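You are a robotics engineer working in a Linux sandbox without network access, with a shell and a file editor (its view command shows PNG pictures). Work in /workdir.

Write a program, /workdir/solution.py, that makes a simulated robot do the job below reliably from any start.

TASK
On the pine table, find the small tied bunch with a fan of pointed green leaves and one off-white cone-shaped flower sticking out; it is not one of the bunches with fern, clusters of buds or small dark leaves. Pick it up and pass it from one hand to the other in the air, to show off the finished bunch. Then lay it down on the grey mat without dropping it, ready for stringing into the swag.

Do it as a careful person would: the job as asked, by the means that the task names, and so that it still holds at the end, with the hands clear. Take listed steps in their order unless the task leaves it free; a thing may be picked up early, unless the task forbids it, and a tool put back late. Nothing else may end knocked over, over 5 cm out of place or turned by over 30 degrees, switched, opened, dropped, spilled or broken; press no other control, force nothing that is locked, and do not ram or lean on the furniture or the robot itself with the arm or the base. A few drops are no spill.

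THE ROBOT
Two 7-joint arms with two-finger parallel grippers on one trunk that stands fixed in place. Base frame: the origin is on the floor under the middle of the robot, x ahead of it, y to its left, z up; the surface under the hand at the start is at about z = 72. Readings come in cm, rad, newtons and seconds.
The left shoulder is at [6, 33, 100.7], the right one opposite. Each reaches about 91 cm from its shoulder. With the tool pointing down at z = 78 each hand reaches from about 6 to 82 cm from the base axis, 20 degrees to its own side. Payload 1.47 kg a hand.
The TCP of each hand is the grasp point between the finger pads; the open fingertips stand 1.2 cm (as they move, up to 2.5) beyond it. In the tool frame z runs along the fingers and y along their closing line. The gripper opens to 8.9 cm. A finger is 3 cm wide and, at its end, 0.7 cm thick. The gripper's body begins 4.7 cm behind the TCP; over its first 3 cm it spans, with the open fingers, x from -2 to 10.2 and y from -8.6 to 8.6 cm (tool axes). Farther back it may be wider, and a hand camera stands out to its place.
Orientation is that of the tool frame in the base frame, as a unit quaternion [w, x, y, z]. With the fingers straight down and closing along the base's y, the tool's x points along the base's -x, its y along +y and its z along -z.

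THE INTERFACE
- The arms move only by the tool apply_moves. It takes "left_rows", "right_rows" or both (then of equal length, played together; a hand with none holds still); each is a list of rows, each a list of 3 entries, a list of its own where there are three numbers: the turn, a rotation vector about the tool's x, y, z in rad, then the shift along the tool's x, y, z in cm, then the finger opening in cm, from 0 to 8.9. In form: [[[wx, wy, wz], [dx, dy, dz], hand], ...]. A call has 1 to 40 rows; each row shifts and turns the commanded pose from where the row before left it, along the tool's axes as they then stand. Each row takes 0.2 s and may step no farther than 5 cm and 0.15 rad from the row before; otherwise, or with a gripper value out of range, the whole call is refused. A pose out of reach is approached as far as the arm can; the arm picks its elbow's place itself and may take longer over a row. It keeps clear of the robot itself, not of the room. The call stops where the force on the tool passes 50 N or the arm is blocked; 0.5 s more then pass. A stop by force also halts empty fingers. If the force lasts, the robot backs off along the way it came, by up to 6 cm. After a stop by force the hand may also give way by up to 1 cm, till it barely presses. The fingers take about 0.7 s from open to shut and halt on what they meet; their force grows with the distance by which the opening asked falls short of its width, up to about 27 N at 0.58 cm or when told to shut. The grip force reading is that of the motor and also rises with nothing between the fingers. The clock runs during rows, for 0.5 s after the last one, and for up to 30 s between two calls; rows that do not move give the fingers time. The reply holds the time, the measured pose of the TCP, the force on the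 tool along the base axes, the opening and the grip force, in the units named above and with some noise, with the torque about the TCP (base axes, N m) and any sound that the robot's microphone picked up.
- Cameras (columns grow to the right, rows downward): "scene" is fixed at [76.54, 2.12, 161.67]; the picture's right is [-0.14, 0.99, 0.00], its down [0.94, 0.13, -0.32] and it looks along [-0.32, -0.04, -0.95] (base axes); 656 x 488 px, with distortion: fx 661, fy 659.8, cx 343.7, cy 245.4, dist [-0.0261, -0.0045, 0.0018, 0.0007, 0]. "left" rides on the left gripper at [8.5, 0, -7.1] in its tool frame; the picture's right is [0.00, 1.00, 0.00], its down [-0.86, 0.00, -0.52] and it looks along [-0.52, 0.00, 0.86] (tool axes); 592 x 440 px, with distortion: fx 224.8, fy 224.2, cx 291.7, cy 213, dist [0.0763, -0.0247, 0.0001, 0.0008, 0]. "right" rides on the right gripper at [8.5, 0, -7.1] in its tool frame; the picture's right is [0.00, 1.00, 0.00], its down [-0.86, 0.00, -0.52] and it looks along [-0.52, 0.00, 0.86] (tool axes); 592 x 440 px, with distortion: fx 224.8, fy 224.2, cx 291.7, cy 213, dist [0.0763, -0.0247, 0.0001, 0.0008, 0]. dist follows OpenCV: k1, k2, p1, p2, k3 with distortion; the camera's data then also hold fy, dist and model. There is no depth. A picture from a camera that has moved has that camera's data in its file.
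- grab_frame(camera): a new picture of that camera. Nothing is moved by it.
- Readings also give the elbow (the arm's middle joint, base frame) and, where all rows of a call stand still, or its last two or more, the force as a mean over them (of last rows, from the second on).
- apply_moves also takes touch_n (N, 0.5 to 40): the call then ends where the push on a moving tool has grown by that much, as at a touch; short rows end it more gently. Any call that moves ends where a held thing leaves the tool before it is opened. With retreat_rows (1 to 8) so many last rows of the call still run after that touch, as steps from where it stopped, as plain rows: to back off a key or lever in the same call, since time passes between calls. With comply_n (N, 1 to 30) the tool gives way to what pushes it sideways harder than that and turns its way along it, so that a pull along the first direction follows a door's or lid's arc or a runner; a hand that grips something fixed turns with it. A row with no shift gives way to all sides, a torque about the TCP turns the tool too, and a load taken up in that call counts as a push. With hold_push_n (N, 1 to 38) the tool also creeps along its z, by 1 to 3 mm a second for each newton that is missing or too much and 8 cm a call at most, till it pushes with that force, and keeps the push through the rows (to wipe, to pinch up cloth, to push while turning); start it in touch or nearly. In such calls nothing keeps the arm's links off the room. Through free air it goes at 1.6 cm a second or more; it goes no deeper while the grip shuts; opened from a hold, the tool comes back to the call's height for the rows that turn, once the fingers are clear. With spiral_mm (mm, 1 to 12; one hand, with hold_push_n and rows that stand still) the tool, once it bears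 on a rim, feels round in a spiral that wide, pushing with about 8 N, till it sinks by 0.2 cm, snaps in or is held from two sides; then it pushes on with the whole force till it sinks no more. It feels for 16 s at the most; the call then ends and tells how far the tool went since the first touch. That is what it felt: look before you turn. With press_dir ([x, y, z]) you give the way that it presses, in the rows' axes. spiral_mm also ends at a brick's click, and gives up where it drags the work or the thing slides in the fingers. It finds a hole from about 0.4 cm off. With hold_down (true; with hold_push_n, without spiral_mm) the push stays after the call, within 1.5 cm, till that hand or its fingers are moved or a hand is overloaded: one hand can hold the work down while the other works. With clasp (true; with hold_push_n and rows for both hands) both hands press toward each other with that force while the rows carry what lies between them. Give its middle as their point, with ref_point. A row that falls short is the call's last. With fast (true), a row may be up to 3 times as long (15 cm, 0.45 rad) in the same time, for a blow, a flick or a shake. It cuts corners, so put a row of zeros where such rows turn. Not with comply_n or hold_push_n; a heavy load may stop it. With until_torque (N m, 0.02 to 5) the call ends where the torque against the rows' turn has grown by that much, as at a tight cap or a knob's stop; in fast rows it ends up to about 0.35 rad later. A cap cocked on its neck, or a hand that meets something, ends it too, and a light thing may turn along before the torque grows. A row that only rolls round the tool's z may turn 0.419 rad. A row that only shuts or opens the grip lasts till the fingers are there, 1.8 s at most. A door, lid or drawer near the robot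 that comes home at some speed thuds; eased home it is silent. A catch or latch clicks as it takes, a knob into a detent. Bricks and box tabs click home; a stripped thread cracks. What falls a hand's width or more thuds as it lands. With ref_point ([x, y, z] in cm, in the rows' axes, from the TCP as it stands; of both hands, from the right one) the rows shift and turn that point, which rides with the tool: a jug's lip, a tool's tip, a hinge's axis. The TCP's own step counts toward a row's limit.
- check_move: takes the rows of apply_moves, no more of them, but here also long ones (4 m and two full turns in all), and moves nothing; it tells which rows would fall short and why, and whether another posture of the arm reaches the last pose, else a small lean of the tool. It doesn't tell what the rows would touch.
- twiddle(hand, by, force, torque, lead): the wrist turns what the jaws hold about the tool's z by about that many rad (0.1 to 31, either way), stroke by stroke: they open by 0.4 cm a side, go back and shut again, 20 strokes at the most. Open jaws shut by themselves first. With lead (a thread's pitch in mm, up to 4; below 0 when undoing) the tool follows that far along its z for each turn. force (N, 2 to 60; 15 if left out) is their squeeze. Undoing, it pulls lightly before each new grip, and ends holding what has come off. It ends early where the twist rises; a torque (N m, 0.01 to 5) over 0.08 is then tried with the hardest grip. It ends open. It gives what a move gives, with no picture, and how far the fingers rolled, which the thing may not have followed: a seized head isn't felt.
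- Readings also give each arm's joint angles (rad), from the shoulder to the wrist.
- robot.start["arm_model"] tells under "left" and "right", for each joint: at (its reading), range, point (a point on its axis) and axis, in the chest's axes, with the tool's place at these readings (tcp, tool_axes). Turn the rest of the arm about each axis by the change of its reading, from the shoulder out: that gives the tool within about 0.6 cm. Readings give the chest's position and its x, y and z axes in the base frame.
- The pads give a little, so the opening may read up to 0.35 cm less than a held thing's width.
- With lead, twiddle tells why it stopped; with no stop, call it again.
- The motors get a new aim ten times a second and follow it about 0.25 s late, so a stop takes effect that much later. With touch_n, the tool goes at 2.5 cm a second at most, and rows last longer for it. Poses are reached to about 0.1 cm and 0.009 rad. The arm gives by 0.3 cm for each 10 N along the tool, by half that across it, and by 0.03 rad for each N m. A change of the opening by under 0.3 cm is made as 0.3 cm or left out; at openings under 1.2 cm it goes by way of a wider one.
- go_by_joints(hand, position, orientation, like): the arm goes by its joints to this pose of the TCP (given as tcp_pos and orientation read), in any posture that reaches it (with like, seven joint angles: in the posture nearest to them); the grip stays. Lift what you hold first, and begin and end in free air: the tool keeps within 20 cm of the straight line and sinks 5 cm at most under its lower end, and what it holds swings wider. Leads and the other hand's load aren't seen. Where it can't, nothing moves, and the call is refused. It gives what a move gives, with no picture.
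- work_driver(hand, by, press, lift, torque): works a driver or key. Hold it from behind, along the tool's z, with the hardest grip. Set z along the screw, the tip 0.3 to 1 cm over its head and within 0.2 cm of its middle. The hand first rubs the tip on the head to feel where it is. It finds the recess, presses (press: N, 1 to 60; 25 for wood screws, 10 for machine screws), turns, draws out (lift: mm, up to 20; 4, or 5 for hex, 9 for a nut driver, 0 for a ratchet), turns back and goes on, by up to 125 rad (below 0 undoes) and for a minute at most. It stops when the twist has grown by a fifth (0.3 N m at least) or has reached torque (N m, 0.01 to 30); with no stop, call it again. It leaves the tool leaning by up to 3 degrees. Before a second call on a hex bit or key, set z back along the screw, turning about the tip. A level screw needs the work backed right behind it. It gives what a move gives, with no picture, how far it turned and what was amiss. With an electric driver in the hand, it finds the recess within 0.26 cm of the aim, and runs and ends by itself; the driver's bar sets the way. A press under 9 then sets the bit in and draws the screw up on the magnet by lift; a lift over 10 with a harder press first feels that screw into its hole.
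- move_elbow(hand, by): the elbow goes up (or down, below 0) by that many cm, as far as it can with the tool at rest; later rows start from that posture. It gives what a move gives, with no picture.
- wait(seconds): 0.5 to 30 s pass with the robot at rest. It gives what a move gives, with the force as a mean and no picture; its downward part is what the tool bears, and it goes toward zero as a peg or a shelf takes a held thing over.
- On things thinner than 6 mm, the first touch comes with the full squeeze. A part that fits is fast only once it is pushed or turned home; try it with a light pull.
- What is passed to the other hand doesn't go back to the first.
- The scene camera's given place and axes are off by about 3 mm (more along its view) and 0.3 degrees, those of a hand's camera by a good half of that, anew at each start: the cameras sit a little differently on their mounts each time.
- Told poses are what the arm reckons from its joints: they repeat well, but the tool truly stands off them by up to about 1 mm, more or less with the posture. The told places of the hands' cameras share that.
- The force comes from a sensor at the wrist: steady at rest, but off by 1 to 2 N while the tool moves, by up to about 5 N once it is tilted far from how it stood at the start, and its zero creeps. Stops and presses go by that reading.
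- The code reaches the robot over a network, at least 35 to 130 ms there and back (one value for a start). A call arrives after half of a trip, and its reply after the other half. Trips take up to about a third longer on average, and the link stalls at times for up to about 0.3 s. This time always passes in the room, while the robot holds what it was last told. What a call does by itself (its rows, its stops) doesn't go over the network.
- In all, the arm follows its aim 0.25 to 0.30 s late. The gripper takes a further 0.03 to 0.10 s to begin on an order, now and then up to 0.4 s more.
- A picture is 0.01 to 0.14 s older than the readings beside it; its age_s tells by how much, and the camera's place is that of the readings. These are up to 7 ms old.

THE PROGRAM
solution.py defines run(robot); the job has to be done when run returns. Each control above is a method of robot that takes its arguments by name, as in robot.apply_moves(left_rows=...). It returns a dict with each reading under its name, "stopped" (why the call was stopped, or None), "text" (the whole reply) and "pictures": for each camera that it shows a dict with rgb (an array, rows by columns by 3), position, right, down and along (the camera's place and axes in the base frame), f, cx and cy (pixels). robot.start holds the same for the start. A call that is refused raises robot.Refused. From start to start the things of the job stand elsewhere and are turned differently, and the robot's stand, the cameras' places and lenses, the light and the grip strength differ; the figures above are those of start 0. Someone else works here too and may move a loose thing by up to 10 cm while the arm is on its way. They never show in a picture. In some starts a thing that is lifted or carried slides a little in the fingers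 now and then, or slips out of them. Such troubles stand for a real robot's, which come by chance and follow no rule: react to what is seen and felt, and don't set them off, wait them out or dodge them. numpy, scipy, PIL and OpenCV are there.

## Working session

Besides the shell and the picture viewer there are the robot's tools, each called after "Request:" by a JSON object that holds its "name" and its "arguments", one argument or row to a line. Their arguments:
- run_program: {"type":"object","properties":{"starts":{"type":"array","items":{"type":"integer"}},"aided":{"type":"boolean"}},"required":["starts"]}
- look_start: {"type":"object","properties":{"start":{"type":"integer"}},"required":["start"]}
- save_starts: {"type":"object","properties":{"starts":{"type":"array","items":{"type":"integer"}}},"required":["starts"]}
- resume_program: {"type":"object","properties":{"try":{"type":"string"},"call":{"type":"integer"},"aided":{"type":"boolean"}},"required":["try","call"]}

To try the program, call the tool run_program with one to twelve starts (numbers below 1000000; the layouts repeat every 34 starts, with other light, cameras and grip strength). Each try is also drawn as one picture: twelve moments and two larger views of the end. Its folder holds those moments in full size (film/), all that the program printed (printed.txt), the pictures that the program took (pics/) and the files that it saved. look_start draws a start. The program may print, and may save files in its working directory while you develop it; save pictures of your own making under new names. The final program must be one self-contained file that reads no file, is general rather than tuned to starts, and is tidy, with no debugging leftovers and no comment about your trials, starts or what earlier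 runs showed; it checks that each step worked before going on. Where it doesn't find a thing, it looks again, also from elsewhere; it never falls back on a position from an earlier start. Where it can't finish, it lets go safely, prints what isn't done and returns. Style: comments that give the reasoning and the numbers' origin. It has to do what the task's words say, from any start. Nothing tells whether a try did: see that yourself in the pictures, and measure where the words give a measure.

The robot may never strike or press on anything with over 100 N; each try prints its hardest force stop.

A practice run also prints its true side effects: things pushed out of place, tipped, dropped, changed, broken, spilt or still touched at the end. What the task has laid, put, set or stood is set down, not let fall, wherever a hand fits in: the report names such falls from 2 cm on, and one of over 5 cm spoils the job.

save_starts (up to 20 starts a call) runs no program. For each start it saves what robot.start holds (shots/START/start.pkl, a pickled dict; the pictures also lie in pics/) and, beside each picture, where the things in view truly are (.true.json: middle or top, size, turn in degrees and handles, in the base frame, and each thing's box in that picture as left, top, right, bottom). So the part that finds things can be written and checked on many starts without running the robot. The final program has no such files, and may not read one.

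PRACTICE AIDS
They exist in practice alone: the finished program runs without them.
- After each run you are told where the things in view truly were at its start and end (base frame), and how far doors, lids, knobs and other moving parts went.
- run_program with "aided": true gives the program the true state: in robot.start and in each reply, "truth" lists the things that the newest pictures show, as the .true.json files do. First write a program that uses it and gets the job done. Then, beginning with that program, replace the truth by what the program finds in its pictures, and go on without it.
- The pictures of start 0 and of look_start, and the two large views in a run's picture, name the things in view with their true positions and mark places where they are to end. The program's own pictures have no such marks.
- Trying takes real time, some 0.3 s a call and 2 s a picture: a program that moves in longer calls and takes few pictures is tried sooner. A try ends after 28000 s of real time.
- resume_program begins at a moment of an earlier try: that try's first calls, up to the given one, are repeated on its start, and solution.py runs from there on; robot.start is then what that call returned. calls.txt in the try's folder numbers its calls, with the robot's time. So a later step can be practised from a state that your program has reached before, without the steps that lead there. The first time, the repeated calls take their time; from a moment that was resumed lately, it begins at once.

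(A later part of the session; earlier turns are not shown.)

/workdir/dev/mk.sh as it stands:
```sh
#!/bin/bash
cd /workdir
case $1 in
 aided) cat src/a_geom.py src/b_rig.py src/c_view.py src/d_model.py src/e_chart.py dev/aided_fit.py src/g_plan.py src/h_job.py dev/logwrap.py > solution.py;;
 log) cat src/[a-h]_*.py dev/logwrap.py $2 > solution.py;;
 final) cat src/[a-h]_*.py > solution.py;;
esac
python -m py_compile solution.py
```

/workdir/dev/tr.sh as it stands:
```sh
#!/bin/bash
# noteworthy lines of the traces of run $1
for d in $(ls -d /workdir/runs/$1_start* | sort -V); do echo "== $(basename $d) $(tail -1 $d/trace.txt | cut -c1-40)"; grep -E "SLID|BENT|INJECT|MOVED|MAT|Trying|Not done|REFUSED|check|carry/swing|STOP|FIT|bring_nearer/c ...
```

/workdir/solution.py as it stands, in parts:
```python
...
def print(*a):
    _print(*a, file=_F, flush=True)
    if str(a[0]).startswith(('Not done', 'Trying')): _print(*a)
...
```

Request:
{"name": "run_program", "arguments": {
  "starts": [11,2,13,9,1,16],
  "aided": true
}}

```text
start 11: the program ran to its end; ended at 136 s after 84 calls; force stops 0; side effects: none; picture: runs/021_start11/film.png
truly, at the start (base frame, cm): white hop bunch middle [29.7, -47.1, 72.5], turned -28.0 degrees; silicone glue mat middle [52.0, -20.0, 72.6], turned 90.0 degrees; dark eucalyptus bunch middle [64.9, -24.6, 73.4], turned 90.0 degrees; dark eucalyptus spray of the dark eucalyptus bunch middle [69.4, -24.7, 73.6], turned to -2.0 degrees (shut 0.0, open 30.0); main spray of the dark eucalyptus bunch middle [72.7, -24.5, 72.9], turned to -0.0 degrees (shut 0.0, open 30.0); green florist wire middle [23.7, -98.0, 72.1]; willow leaf spray of the white hop bunch middle [30.6, -53.0, 73.0], turned to 0.1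 degrees (shut 0.0, open 30.0); main spray of the white hop bunch middle [29.9, -52.7, 72.4], turned to 0.4 degrees (shut 0.0, open 30.0); wire nippers middle [38.8, -75.0, 72.5], turned 63.0 degrees; twine tie middle [29.0, -98.4, 72.1]; nippers handle middle [40.9, -77.0, 72.6], turned to -0.0 degrees (shut 0.0, open 10.0); white hop spray of the white hop bunch middle [36.6, -53.0, 73.2], turned to -1.1 degrees (shut 0.0, open 30.0); white heather sprig middle [37.5, -96.3, 72.3], turned 90.0 degrees; white bud spray of the bead fern bunch middle [72.5, -37.7, 73.9], turned to -4.5 degrees (shut 0.0, open 30.0); bead fern bunch middle [66.8, -38.8, 72.6], turned 90.0 degrees
truly, at the end (base frame, cm): white hop bunch middle [50.5, -15.6, 73.2], turned -41.0 degrees; silicone glue mat middle [52.1, -20.1, 72.6], turned 90.0 degrees; wire nippers middle [38.8, -75.0, 72.5], turned 63.0 degrees; nippers handle middle [40.9, -77.0, 72.6], turned to -0.0 degrees (shut 0.0, open 10.0); twine offcut middle [50.5, -54.9, 72.1]; short fern sprig middle [45.0, -45.0, 72.2], turned 90.0 degrees; short piece of twine middle [31.1, -36.3, 72.1]; leaf rosette of the leaf rosette bunch middle [52.9, -82.8, 74.9], turned to -1.0 degrees (shut 0.0, open 30.0); snowberry bunch middle [59.7, -67.9, 73.0], turned 90.0 degrees; white bud spray of the snowberry bunch middle [62.1, -70.8, 73.9], turned to 0.5 degrees (shut 0.0, open 30.0); second white bud spray of the snowberry bunch middle [63.6, -68.6, 74.3], turned to -3.8 degrees (shut 0.0, open 30.0); leaf rosette bunch middle [50.2, -81.1, 73.1], turned 90.0 degrees
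truly, parts that move: dark eucalyptus spray of the dark eucalyptus bunch turns from 0 (shut) to 30 (open) degrees: -2 at the start, -2 to -2 on the way, -2 at the end; main spray of the dark eucalyptus bunch turns from 0 (shut) to 30 (open) degrees: -0 at the start, -0 to -0 on the way, -0 at the end; willow leaf spray of the white hop bunch turns from 0 (shut) to 30 (open) degrees: 0.1 at the start, -2.3 to 0.1 on the way, -0.2 at the end; main spray of the white hop bunch turns from 0 (shut) to 30 (open) degrees: 0.4 at the start, -1.3 to 0.4 on the way, 0.4 at the end; nippers handle turns from 0 (shut) to 10 (open) degrees: -0 at the start, -0 to -0 on the way, -0 at the end; white hop spray of the white hop bunch turns from 0 (shut) to 30 (open) degrees: -1.1 at the start, -2.6 to 2.1 on the way, -0.9 at the end; white bud spray of the bead fern bunch turns from 0 (shut) to 30 (open) degrees: -4.5 at the start, -4.5 to -4.5 on the way, -4.5 at the end; bead fern spray of the bead fern bunch turns from 0 (shut) to 30 (open) degrees: -3.1 at the start, -3.1 to -3.1 on the way, -3.1 at the end

start 2: the program ran to its end; ended at 77 s after 57 calls; force stops 0; side effects: none; picture: runs/021_start2/film.png
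truly, at the start (base frame, cm): white hop bunch middle [63.3, -22.3, 72.5], turned -174.0 degrees; silicone glue mat middle [58.0, 15.6, 72.6], turned 135.0 degrees; white hop spray of the white hop bunch middle [54.3, -21.2, 73.1], turned to -1.4 degrees (shut 0.0, open 30.0); willow leaf spray of the white hop bunch middle [59.3, -17.9, 73.1], turned to 0.4 degrees (shut 0.0, open 30.0); main spray of the white hop bunch middle [60.0, -17.7, 72.5], turned to 0.6 degrees (shut 0.0, open 30.0); short piece of twine middle [54.7, -10.8, 72.1]; dark eucalyptus bunch middle [70.3, 21.4, 73.4], turned 135.0 degrees; dark eucalyptus spray of the dark eucalyptus bunch middle [73.7, 24.5, 73.6], turned to -2.0 degrees (shut 0.0, open 30.0); main spray of the dark eucalyptus bunch middle [75.8, 27.0, 72.9], turned to -0.0 degrees (shut 0.0, open 30.0); short fern sprig middle [70.7, -7.1, 72.2], turned 135.0 degrees; bead fern bunch middle [81.7, 12.7, 72.6], turned 135.0 degrees; white bud spray of the bead fern bunch middle [85.0, 17.5, 73.9], turned to -4.5 degrees (shut 0.0, open 30.0); bead fern spray of the bead fern bunch middle [87.4, 15.9, 73.1], turned to -3.1 degrees (shut 0.0, open 30.0); twine offcut middle [81.6, -10.2, 72.1]
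truly, at the end (base frame, cm): white hop bunch middle [58.3, 19.5, 73.4], turned -83.0 degrees; silicone glue mat middle [58.0, 15.6, 72.6], turned 135.0 degrees; main spray of the white hop bunch middle [53.8, 16.2, 73.0], turned to 0.4 degrees (shut 0.0, open 30.0); willow leaf spray of the white hop bunch middle [53.9, 15.4, 73.6], turned to 0.1 degrees (shut 0.0, open 30.0)
truly, parts that move: white hop spray of the white hop bunch turns from 0 (shut) to 30 (open) degrees: -1.4 at the start, -2.6 to 4.5 on the way, -1 at the end; willow leaf spray of the white hop bunch turns from 0 (shut) to 30 (open) degrees: 0.4 at the start, -2.3 to 0.4 on the way, 0.1 at the end; main spray of the white hop bunch turns from 0 (shut) to 30 (open) degrees: 0.6 at the start, -1.3 to 0.6 on the way, 0.4 at the end; dark eucalyptus spray of the dark eucalyptus bunch turns from 0 (shut) to 30 (open) degrees: -2 at the start, -2 to -2 on the way, -2 at the end; main spray of the dark eucalyptus bunch turns from 0 (shut) to 30 (open) degrees: -0 at the start, -0.1 to -0 on the way, -0 at the end; white bud spray of the bead fern bunch turns from 0 (shut) to 30 (open) degrees: -4.5 at the start, -4.5 to -4.5 on the way, -4.5 at the end; bead fern spray of the bead fern bunch turns from 0 (shut) to 30 (open) degrees: -3.1 at the start, -3.1 to -3.1 on the way, -3.1 at the end; nippers handle turns from 0 (shut) to 10 (open) degrees: -0 at the start, -0 to -0 on the way, -0 at the end

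start 13: the program ran to its end; ended at 72 s after 45 calls; force stops 0; side effects: none; picture: runs/021_start13/film.png
truly, at the start (base frame, cm): white hop bunch middle [71.2, -18.9, 72.5], turned 160.0 degrees; silicone glue mat middle [54.5, 26.2, 72.6], turned 135.0 degrees; white hop spray of the white hop bunch middle [63.6, -14.0, 73.2], turned to -1.1 degrees (shut 0.0, open 30.0); willow leaf spray of the white hop bunch middle [69.5, -13.2, 73.0], turned to 0.1 degrees (shut 0.0, open 30.0); main spray of the white hop bunch middle [70.2, -13.4, 72.4], turned to 0.4 degrees (shut 0.0, open 30.0); wire nippers middle [84.0, -22.1, 72.5], turned 108.0 degrees; short piece of twine middle [51.2, -0.2, 72.1]; dark eucalyptus bunch middle [66.8, 32.0, 73.4], turned 135.0 degrees; short fern sprig middle [67.2, 3.5, 72.2], turned 135.0 degrees; nippers handle middle [86.9, -22.0, 72.6], turned to -0.0 degrees (shut 0.0, open 10.0); dark eucalyptus spray of the dark eucalyptus bunch middle [70.1, 35.2, 73.6], turned to -2.0 degrees (shut 0.0, open 30.0); twine offcut middle [78.1, 0.4, 72.1]; main spray of the dark eucalyptus bunch middle [72.3, 37.6, 72.9], turned to -0.0 degrees (shut 0.0, open 30.0); bead fern bunch middle [78.2, 23.3, 72.6], turned 135.0 degrees; white bud spray of the bead fern bunch middle [81.5, 28.1, 73.9], turned to -4.5 degrees (shut 0.0, open 30.0); leaf rosette of the leaf rosette bunch middle [99.5, -17.6, 74.9], turned to -1.0 degrees (shut 0.0, open 30.0)
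truly, at the end (base frame, cm): white hop bunch middle [58.3, 14.1, 72.8], turned -81.0 degrees; silicone glue mat middle [54.5, 26.2, 72.6], turned 135.0 degrees; willow leaf spray of the white hop bunch middle [54.2, 9.8, 73.1], turned to -0.6 degrees (shut 0.0, open 30.0); main spray of the white hop bunch middle [54.0, 10.5, 72.5], turned to -0.1 degrees (shut 0.0, open 30.0); white hop spray of the white hop bunch middle [57.8, 5.0, 73.2], turned to 1.1 degrees (shut 0.0, open 30.0); short fern sprig middle [67.2, 3.5, 72.2], turned 135.0 degrees; short piece of twine middle [51.2, -0.2, 72.1]; dark eucalyptus bunch middle [66.8, 32.0, 73.4], turned 135.0 degrees; dark eucalyptus spray of the dark eucalyptus bunch middle [70.1, 35.2, 73.6], turned to -2.0 degrees (shut 0.0, open 30.0); bead fern bunch middle [78.2, 23.3, 72.6], turned 135.0 degrees; twine offcut middle [78.1, 0.4, 72.1]; white bud spray of the bead fern bunch middle [81.5, 28.1, 73.9], turned to -4.5 degrees (shut 0.0, open 30.0); main spray of the dark eucalyptus bunch middle [72.3, 37.6, 72.9], turned to -0.0 degrees (shut 0.0, open 30.0); bead fern spray of the bead fern bunch middle [83.9, 26.5, 73.1], turned to -3.1 degrees (shut 0.0, open 30.0); main spray of the bead fern bunch middle [86.0, 27.6, 72.6], turned to 1.1 degrees (shut 0.0, open 30.0); snowberry bunch middle [93.8, -2.3, 73.0], turned 135.0 degrees
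truly, parts that move: white hop spray of the white hop bunch turns from 0 (shut) to 30 (open) degrees: -1.1 at the start, -2.5 to 2 on the way, 1.1 at the end; willow leaf spray of the white hop bunch turns from 0 (shut) to 30 (open) degrees: 0.1 at the start, -2.3 to 0.1 on the way, -0.6 at the end; main spray of the white hop bunch turns from 0 (shut) to 30 (open) degrees: 0.4 at the start, -1.3 to 0.4 on the way, -0.1 at the end; nippers handle turns from 0 (shut) to 10 (open) degrees: -0 at the start, -0 to -0 on the way, -0 at the end; dark eucalyptus spray of the dark eucalyptus bunch turns from 0 (shut) to 30 (open) degrees: -2 at the start, -2 to -2 on the way, -2 at the end; main spray of the dark eucalyptus bunch turns from 0 (shut) to 30 (open) degrees: -0 at the start, -0 to -0 on the way, -0 at the end; white bud spray of the bead fern bunch turns from 0 (shut) to 30 (open) degrees: -4.5 at the start, -4.5 to -4.5 on the way, -4.5 at the end; leaf rosette of the leaf rosette bunch turns from 0 (shut) to 30 (open) degrees: -1 at the start, -1 to -1 on the way, -1 at the end
Not done: the bunch was not seen to lie on the mat, because the mat is out of reach.

start 9: the program ran to its end; ended at 136 s after 98 calls; force stops 0; side effects: none; picture: runs/021_start9/film.png
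truly, at the start (base frame, cm): white hop bunch middle [61.0, -14.9, 72.5], turned 24.0 degrees; silicone glue mat middle [54.5, 19.1, 72.6], turned 135.0 degrees; willow leaf spray of the white hop bunch middle [66.2, -17.8, 73.0], turned to 0.1 degrees (shut 0.0, open 30.0); main spray of the white hop bunch middle [65.6, -18.2, 72.4], turned to 0.4 degrees (shut 0.0, open 30.0); white hop spray of the white hop bunch middle [69.9, -13.1, 73.2], turned to -1.1 degrees (shut 0.0, open 30.0); short piece of twine middle [51.2, -7.3, 72.1]; wire nippers middle [84.0, -29.1, 72.5], turned 108.0 degrees; short fern sprig middle [67.2, -3.5, 72.2], turned 135.0 degrees; nippers handle middle [86.9, -29.1, 72.6], turned to -0.0 degrees (shut 0.0, open 10.0); twine offcut middle [78.1, -6.7, 72.1]; dark eucalyptus bunch middle [66.8, 25.0, 73.4], turned 135.0 degrees; dark eucalyptus spray of the dark eucalyptus bunch middle [70.1, 28.1, 73.6], turned to -2.0 degrees (shut 0.0, open 30.0); main spray of the dark eucalyptus bunch middle [72.3, 30.5, 72.9], turned to -0.0 degrees (shut 0.0, open 30.0)
truly, at the end (base frame, cm): white hop bunch middle [54.7, 23.3, 73.4], turned -83.0 degrees; silicone glue mat middle [54.6, 19.1, 72.6], turned 135.0 degrees; main spray of the white hop bunch middle [50.3, 19.9, 73.0], turned to 0.4 degrees (shut 0.0, open 30.0); willow leaf spray of the white hop bunch middle [50.5, 19.2, 73.6], turned to 0.1 degrees (shut 0.0, open 30.0); white hop spray of the white hop bunch middle [53.9, 14.3, 73.7], turned to -1.0 degrees (shut 0.0, open 30.0); dark eucalyptus spray of the dark eucalyptus bunch middle [70.2, 28.1, 73.6], turned to -2.0 degrees (shut 0.0, open 30.0); dark eucalyptus bunch middle [66.9, 24.9, 73.4], turned 135.0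 degrees; main spray of the dark eucalyptus bunch middle [72.3, 30.5, 72.9], turned to -0.0 degrees (shut 0.0, open 30.0)
truly, parts that move: willow leaf spray of the white hop bunch turns from 0 (shut) to 30 (open) degrees: 0.1 at the start, -2.3 to 0.1 on the way, 0.1 at the end; main spray of the white hop bunch turns from 0 (shut) to 30 (open) degrees: 0.4 at the start, -1.3 to 0.4 on the way, 0.4 at the end; white hop spray of the white hop bunch turns from 0 (shut) to 30 (open) degrees: -1.1 at the start, -2.5 to 2 on the way, -1 at the end; nippers handle turns from 0 (shut) to 10 (open) degrees: -0 at the start, -0 to -0 on the way, -0 at the end; dark eucalyptus spray of the dark eucalyptus bunch turns from 0 (shut) to 30 (open) degrees: -2 at the start, -2 to -2 on the way, -2 at the end; main spray of the dark eucalyptus bunch turns from 0 (shut) to 30 (open) degrees: -0 at the start, -0.1 to -0 on the way, -0 at the end; second white bud spray of the snowberry bunch turns from 0 (shut) to 30 (open) degrees: -3.8 at the start, -3.8 to -3.8 on the way, -3.8 at the end; white bud spray of the snowberry bunch turns from 0 (shut) to 30 (open) degrees: 0.5 at the start, 0.5 to 0.5 on the way, 0.5 at the end
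Trying again: held like this, the bunch can't be offered to the other hand

start 1: the program ran to its end; ended at 106 s after 72 calls; force stops 0; side effects: bunch hop was dropped, not set down; picture: runs/021_start1/film.png
truly, at the start (base frame, cm): white hop bunch middle [46.9, -3.3, 72.5], turned 123.0 degrees; silicone glue mat middle [61.6, 19.1, 72.6], turned 135.0 degrees; short piece of twine middle [58.3, -7.3, 72.1]; willow leaf spray of the white hop bunch middle [48.9, 2.3, 73.0], turned to 0.1 degrees (shut 0.0, open 30.0); main spray of the white hop bunch middle [49.4, 1.7, 72.4], turned to 0.4 degrees (shut 0.0, open 30.0); white hop spray of the white hop bunch middle [43.6, 5.1, 73.2], turned to -1.1 degrees (shut 0.0, open 30.0); dark eucalyptus bunch middle [73.9, 25.0, 73.4], turned 135.0 degrees; dark eucalyptus spray of the dark eucalyptus bunch middle [77.2, 28.1, 73.6], turned to -2.0 degrees (shut 0.0, open 30.0); main spray of the dark eucalyptus bunch middle [79.3, 30.5, 72.9], turned to -0.0 degrees (shut 0.0, open 30.0); short fern sprig middle [74.3, -3.5, 72.2], turned 135.0 degrees; bead fern bunch middle [85.2, 16.3, 72.6], turned 135.0 degrees; white bud spray of the bead fern bunch middle [88.5, 21.0, 73.9], turned to -4.5 degrees (shut 0.0, open 30.0)
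truly, at the end (base frame, cm): white hop bunch middle [61.8, 23.4, 73.4], turned -82.0 degrees; silicone glue mat middle [61.6, 19.1, 72.6], turned 135.0 degrees; main spray of the white hop bunch middle [57.4, 19.9, 73.0], turned to 0.4 degrees (shut 0.0, open 30.0); willow leaf spray of the white hop bunch middle [57.6, 19.1, 73.6], turned to -0.2 degrees (shut 0.0, open 30.0)
truly, parts that move: willow leaf spray of the white hop bunch turns from 0 (shut) to 30 (open) degrees: 0.1 at the start, -2.3 to 0.3 on the way, -0.2 at the end; main spray of the white hop bunch turns from 0 (shut) to 30 (open) degrees: 0.4 at the start, -1.3 to 0.5 on the way, 0.4 at the end; white hop spray of the white hop bunch turns from 0 (shut) to 30 (open) degrees: -1.1 at the start, -2.5 to 2 on the way, -0.9 at the end; dark eucalyptus spray of the dark eucalyptus bunch turns from 0 (shut) to 30 (open) degrees: -2 at the start, -2 to -2 on the way, -2 at the end; main spray of the dark eucalyptus bunch turns from 0 (shut) to 30 (open) degrees: -0 at the start, -0 to -0 on the way, -0 at the end; white bud spray of the bead fern bunch turns from 0 (shut) to 30 (open) degrees: -4.5 at the start, -4.5 to -4.5 on the way, -4.5 at the end; bead fern spray of the bead fern bunch turns from 0 (shut) to 30 (open) degrees: -3.1 at the start, -3.1 to -3.1 on the way, -3.1 at the end; main spray of the bead fern bunch turns from 0 (shut) to 30 (open) degrees: 1.1 at the start, 1.1 to 1.1 on the way, 1.1 at the end
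Trying again: the bunch slipped out of the fingers

start 16: the program ran to its end; ended at 98 s after 68 calls; force stops 0; side effects: none; picture: runs/021_start16/film.png
truly, at the start (base frame, cm): white hop bunch middle [36.4, -17.8, 72.5], turned -85.0 degrees; silicone glue mat middle [52.0, 15.0, 72.6], turned 90.0 degrees; short fern sprig middle [45.0, -10.0, 72.2], turned 90.0 degrees; twine offcut middle [50.5, -19.9, 72.1]; willow leaf spray of the white hop bunch middle [32.0, -21.8, 73.0], turned to 0.1 degrees (shut 0.0, open 30.0); white hop spray of the white hop bunch middle [35.3, -26.8, 73.2], turned to -1.1 degrees (shut 0.0, open 30.0); main spray of the white hop bunch middle [31.9, -21.1, 72.4], turned to 0.4 degrees (shut 0.0, open 30.0); short piece of twine middle [31.1, -1.3, 72.1]; dark eucalyptus bunch middle [64.9, 10.4, 73.4], turned 90.0 degrees; dark eucalyptus spray of the dark eucalyptus bunch middle [69.4, 10.3, 73.6], turned to -2.0 degrees (shut 0.0, open 30.0); snowberry bunch middle [59.8, -32.9, 73.0], turned 90.0 degrees; wire nippers middle [38.8, -40.0, 72.5], turned 63.0 degrees; second white bud spray of the snowberry bunch middle [63.6, -33.6, 74.3], turned to -3.8 degrees (shut 0.0, open 30.0); white bud spray of the snowberry bunch middle [62.1, -35.8, 73.9], turned to 0.5 degrees (shut 0.0, open 30.0); nippers handle middle [40.9, -42.0, 72.6], turned to -0.0 degrees (shut 0.0, open 10.0); main spray of the dark eucalyptus bunch middle [72.7, 10.5, 72.9], turned to -0.0 degrees (shut 0.0, open 30.0)
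truly, at the end (base frame, cm): white hop bunch middle [54.7, 16.8, 73.4], turned -130.0 degrees; silicone glue mat middle [52.0, 15.0, 72.6], turned 90.0 degrees; leaf rosette of the leaf rosette bunch middle [52.9, -47.8, 74.9], turned to -1.0 degrees (shut 0.0, open 30.0); nippers handle middle [40.9, -42.0, 72.6], turned to -0.0 degrees (shut 0.0, open 10.0); white hop sprig middle [41.9, -59.0, 72.5], turned 90.0 degrees; wire nippers middle [38.8, -40.0, 72.5], turned 63.0 degrees; leaf rosette bunch middle [50.2, -46.0, 73.1], turned 90.0 degrees; tip of the white hop sprig middle [41.5, -68.5, 73.0], turned to 0.0 degrees (shut 0.0, open 30.0); tip of the white heather sprig middle [37.6, -69.6, 72.6], turned to -0.1 degrees (shut 0.0, open 30.0); white heather spray of the leaf rosette bunch middle [59.1, -46.9, 73.3], turned to -0.0 degrees (shut 0.0, open 30.0); main spray of the leaf rosette bunch middle [59.9, -50.0, 72.7], turned to 0.0 degrees (shut 0.0, open 30.0); tip of the willow leaf sprig middle [49.8, -71.5, 72.4], turned to 0.0 degrees (shut 0.0, open 30.0); willow leaf spray of the white hop bunch middle [48.7, 17.1, 73.6], turned to -0.2 degrees (shut 0.0, open 30.0); main spray of the white hop bunch middle [49.2, 17.7, 73.0], turned to 0.4 degrees (shut 0.0, open 30.0); white bud spray of the snowberry bunch middle [62.1, -35.8, 73.9], turned to 0.5 degrees (shut 0.0, open 30.0); second white bud spray of the snowberry bunch middle [63.6, -33.6, 74.3], turned to -3.8 degrees (shut 0.0, open 30.0)
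truly, parts that move: willow leaf spray of the white hop bunch turns from 0 (shut) to 30 (open) degrees: 0.1 at the start, -2.3 to 0.1 on the way, -0.2 at the end; white hop spray of the white hop bunch turns from 0 (shut) to 30 (open) degrees: -1.1 at the start, -2.4 to 2 on the way, -1 at the end; main spray of the white hop bunch turns from 0 (shut) to 30 (open) degrees: 0.4 at the start, -1.3 to 0.4 on the way, 0.4 at the end; dark eucalyptus spray of the dark eucalyptus bunch turns from 0 (shut) to 30 (open) degrees: -2 at the start, -2 to -2 on the way, -2 at the end; second white bud spray of the snowberry bunch turns from 0 (shut) to 30 (open) degrees: -3.8 at the start, -3.8 to -3.8 on the way, -3.8 at the end; white bud spray of the snowberry bunch turns from 0 (shut) to 30 (open) degrees: 0.5 at the start, 0.5 to 0.5 on the way, 0.5 at the end; nippers handle turns from 0 (shut) to 10 (open) degrees: -0 at the start, -0 to -0 on the way, -0 at the end; main spray of the dark eucalyptus bunch turns from 0 (shut) to 30 (open) degrees: -0 at the start, -0 to -0 on the way, -0 at the end
Trying again: the bunch slipped out of the fingers
```

```bash
cd /workdir && dev/tr.sh 021; grep more_views runs/021_start11/trace.txt | grep swing | cut -c1-120
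```

```text
== 021_start1 Done: the bunch was passed from hand to 
     fit_held n=3 q=[0.67] tie [-0.18  0.    0.05] cone [-0.42 -0.49  1.34] rot [ 2. -6. -2.] FIT off
INJECT drop_after
 34  61.3 l lay_down/carry                     [61.92 23.6  85.4 ] op 0.00/5.43 SLID d[ -0.21   1.47 -10.86] rpy[ 2. -7. -0.]
Trying again: the bunch slipped out of the fingers
 48  81.7 l pick_up/_take/take_flower/close_on/grip [62.39 10.84 75.29] op 2.55/8.85 MOVED d[0. 0. 0.] rpy[-3.  2. -1.]
     fit_held n=3 q=[0.71] tie [ 0.91  0.37 -0.13] cone [ 0.71 -0.11  0.92] rot [ 1. -5. -2.] FIT off
     fit_held n=3 q=[0.73] tie [ 0.93  0.51 -0.34] cone [ 0.6  -0.18  1.23] rot [-1. -7. -3.] FIT off
== 021_start2 Done: the bunch was passed from hand to 
INJECT mat
INJECT mat
     fit_held n=3 q=[0.69] tie [-0.27  0.12  0.23] cone [-0.4  -0.19  1.04] rot [ 0. -4. -1.] FIT off
     fit_held n=3 q=[0.74] tie [-0.19  0.05  0.04] cone [-0.46 -0.38  1.59] rot [ 3. -7. -1.] FIT off
== 021_start9 Done: the bunch was passed from hand to 
 12  25.3 r bring_nearer/carry                 [65.41 -9.36 79.61] op 8.89/2.62
INJECT nomeet
Trying again: held like this, the bunch can't be offered to the other hand
 37  59.2 r let_go/set_down/rise/move          [65.59 -9.11 75.12] op 8.89/2.59 SLID d[-0.01  0.   -0.02] rpy[ 0.  2. -0.]
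 71 108.1 l _po/pass_over/take_tie/close_on/grip [58.35  7.34 84.48] op 2.24/2.59 SLID d[ 0.05 -0.07 -0.01] rpy[ 0. -1. -2.]
== 021_start11 Done: the bunch was passed from hand to 
INJECT blind
INJECT blind
INJECT blind
INJECT blind
INJECT blind
== 021_start13 Not done: the bunch was not seen to lie 
INJECT noberth
Not done: the bunch was not seen to lie on the mat, because the mat is out of reach.
== 021_start16 Done: the bunch was passed from hand to 
INJECT drop_pass
 29  52.1 l lay_down/stand_aside/travel/swing  [45.98  7.69 84.06] op 0.00/5.43 SLID d[  0.3    0.27 -10.22] rpy[-1.  5.  3.]
Trying again: the bunch slipped out of the fingers
     fit_held n=3 q=[0.74] tie [-0.59  0.44 -0.79] cone [-0.75  0.08  0.17] rot [ 1. -4. -1.] FIT off
  2   7.6 l locate/more_views/swing            [ 24.94  61.95 106.01] op 8.88/8.88
  4  10.2 r locate/more_views/swing            [ 25.01 -61.98 106.06] op 8.88/8.88
  9  18.4 l locate/more_views/swing            [ 52.02  21.96 105.98] op 8.88/8.88
 11  25.9 r locate/more_views/swing            [ 51.98 -21.98 105.99] op 8.88/8.88
 16  35.0 l locate/more_views/swing            [ 62.01  44.98 106.01] op 8.88/8.88
 18  43.3 r locate/more_views/swing            [ 62.   -44.99 106.03] op 8.88/8.88
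 28  55.3 l locate/more_views/swing            [ 31.97  19.99 106.01] op 8.88/8.88
 30  63.3 r locate/more_views/swing            [ 31.99 -19.99 106.01] op 8.88/8.88
```

```bash
cd /workdir && dev/mk.sh final && cp solution.py dev/final_v1.py && grep -nE "truth|pickle|open\(|INJECT|trace|[Tt]rial|\bstarts?\b" solution.py | cut -c1-150; python - <<'E'
import ast,collections
src=open('/workdir/solution.py').read(); t=ast.parse(src)
defs=[n.name for n in ast.walk(t) if isinstance(n,(ast.FunctionDef,ast.ClassDef))]+[x.id for n in t.body if isinstance(n,ast.Assign) for x in ast.walk(n.targets[0]) if isinstance(x,ast.Name)]
used=collections.Counter([n.id for n in ast.walk(t) if isinstance(n,ast.Name) and isinstance(n.ctx,ast.Load)]+[n.attr for n in ast.walk(t) if isinstance(n,ast.Attribute) and isinstance(n.ctx,ast.Load)])
print('unused:',[d for d in defs if not used[d]], [n.attr for n in ast.walk(t) if isinstance(n,ast.Attribute) and isinstance(n.ctx,ast.Store) and not used[n.attr]])
print(max(map(len,src.splitlines())), len(src.splitlines()))
E
```

```text
113:def sweep(start, goal, step, step_turn, pivot=(0, 0, 0), long_way=False):
114:    """Tool poses from start to goal, at most `step` and `step_turn` apart; the tool's point `pivot` goes straight.
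119:    a, b = place(start, pivot), place(goal, pivot)
120:    change = goal @ inverse(start)
131:        T = pose(turn=t * yaw * UP) @ pose(turn=t * tilt) @ start
145:    def __init__(self, start, hand):
146:        model = start["arm_model"][hand]
147:        chest, tool = pose(start["chest position"]), pose(model["tcp"])
148:        chest[:3, :3], tool[:3, :3] = np.transpose(start["chest axes"]), np.transpose(model["tool_axes"])
223:        self.readings = dict(robot.start)
224:        self.arms = {hand: Arm(robot.start, hand) for hand in HANDS}
859:def carry_paths(arm, start, joints, goal, pivot):
866:    height = max(place(start, pivot)[2], place(goal, pivot)[2])
875:        first, last = staged(start, near, far), staged(goal, near, far)
876:        path = sweep(start, first, *pace) + sweep(first, last, *pace, pivot, long_way) + sweep(last, goal, *pace)
921:        views = [View(self.rig.robot.start["pictures"][camera], self.rig.solids(camera)) for camera in CAMERAS]
unused: ['run', '__init__', '__init__', '__init__', '__init__', '__init__', '__init__', '__init__'] []
119 1281
```

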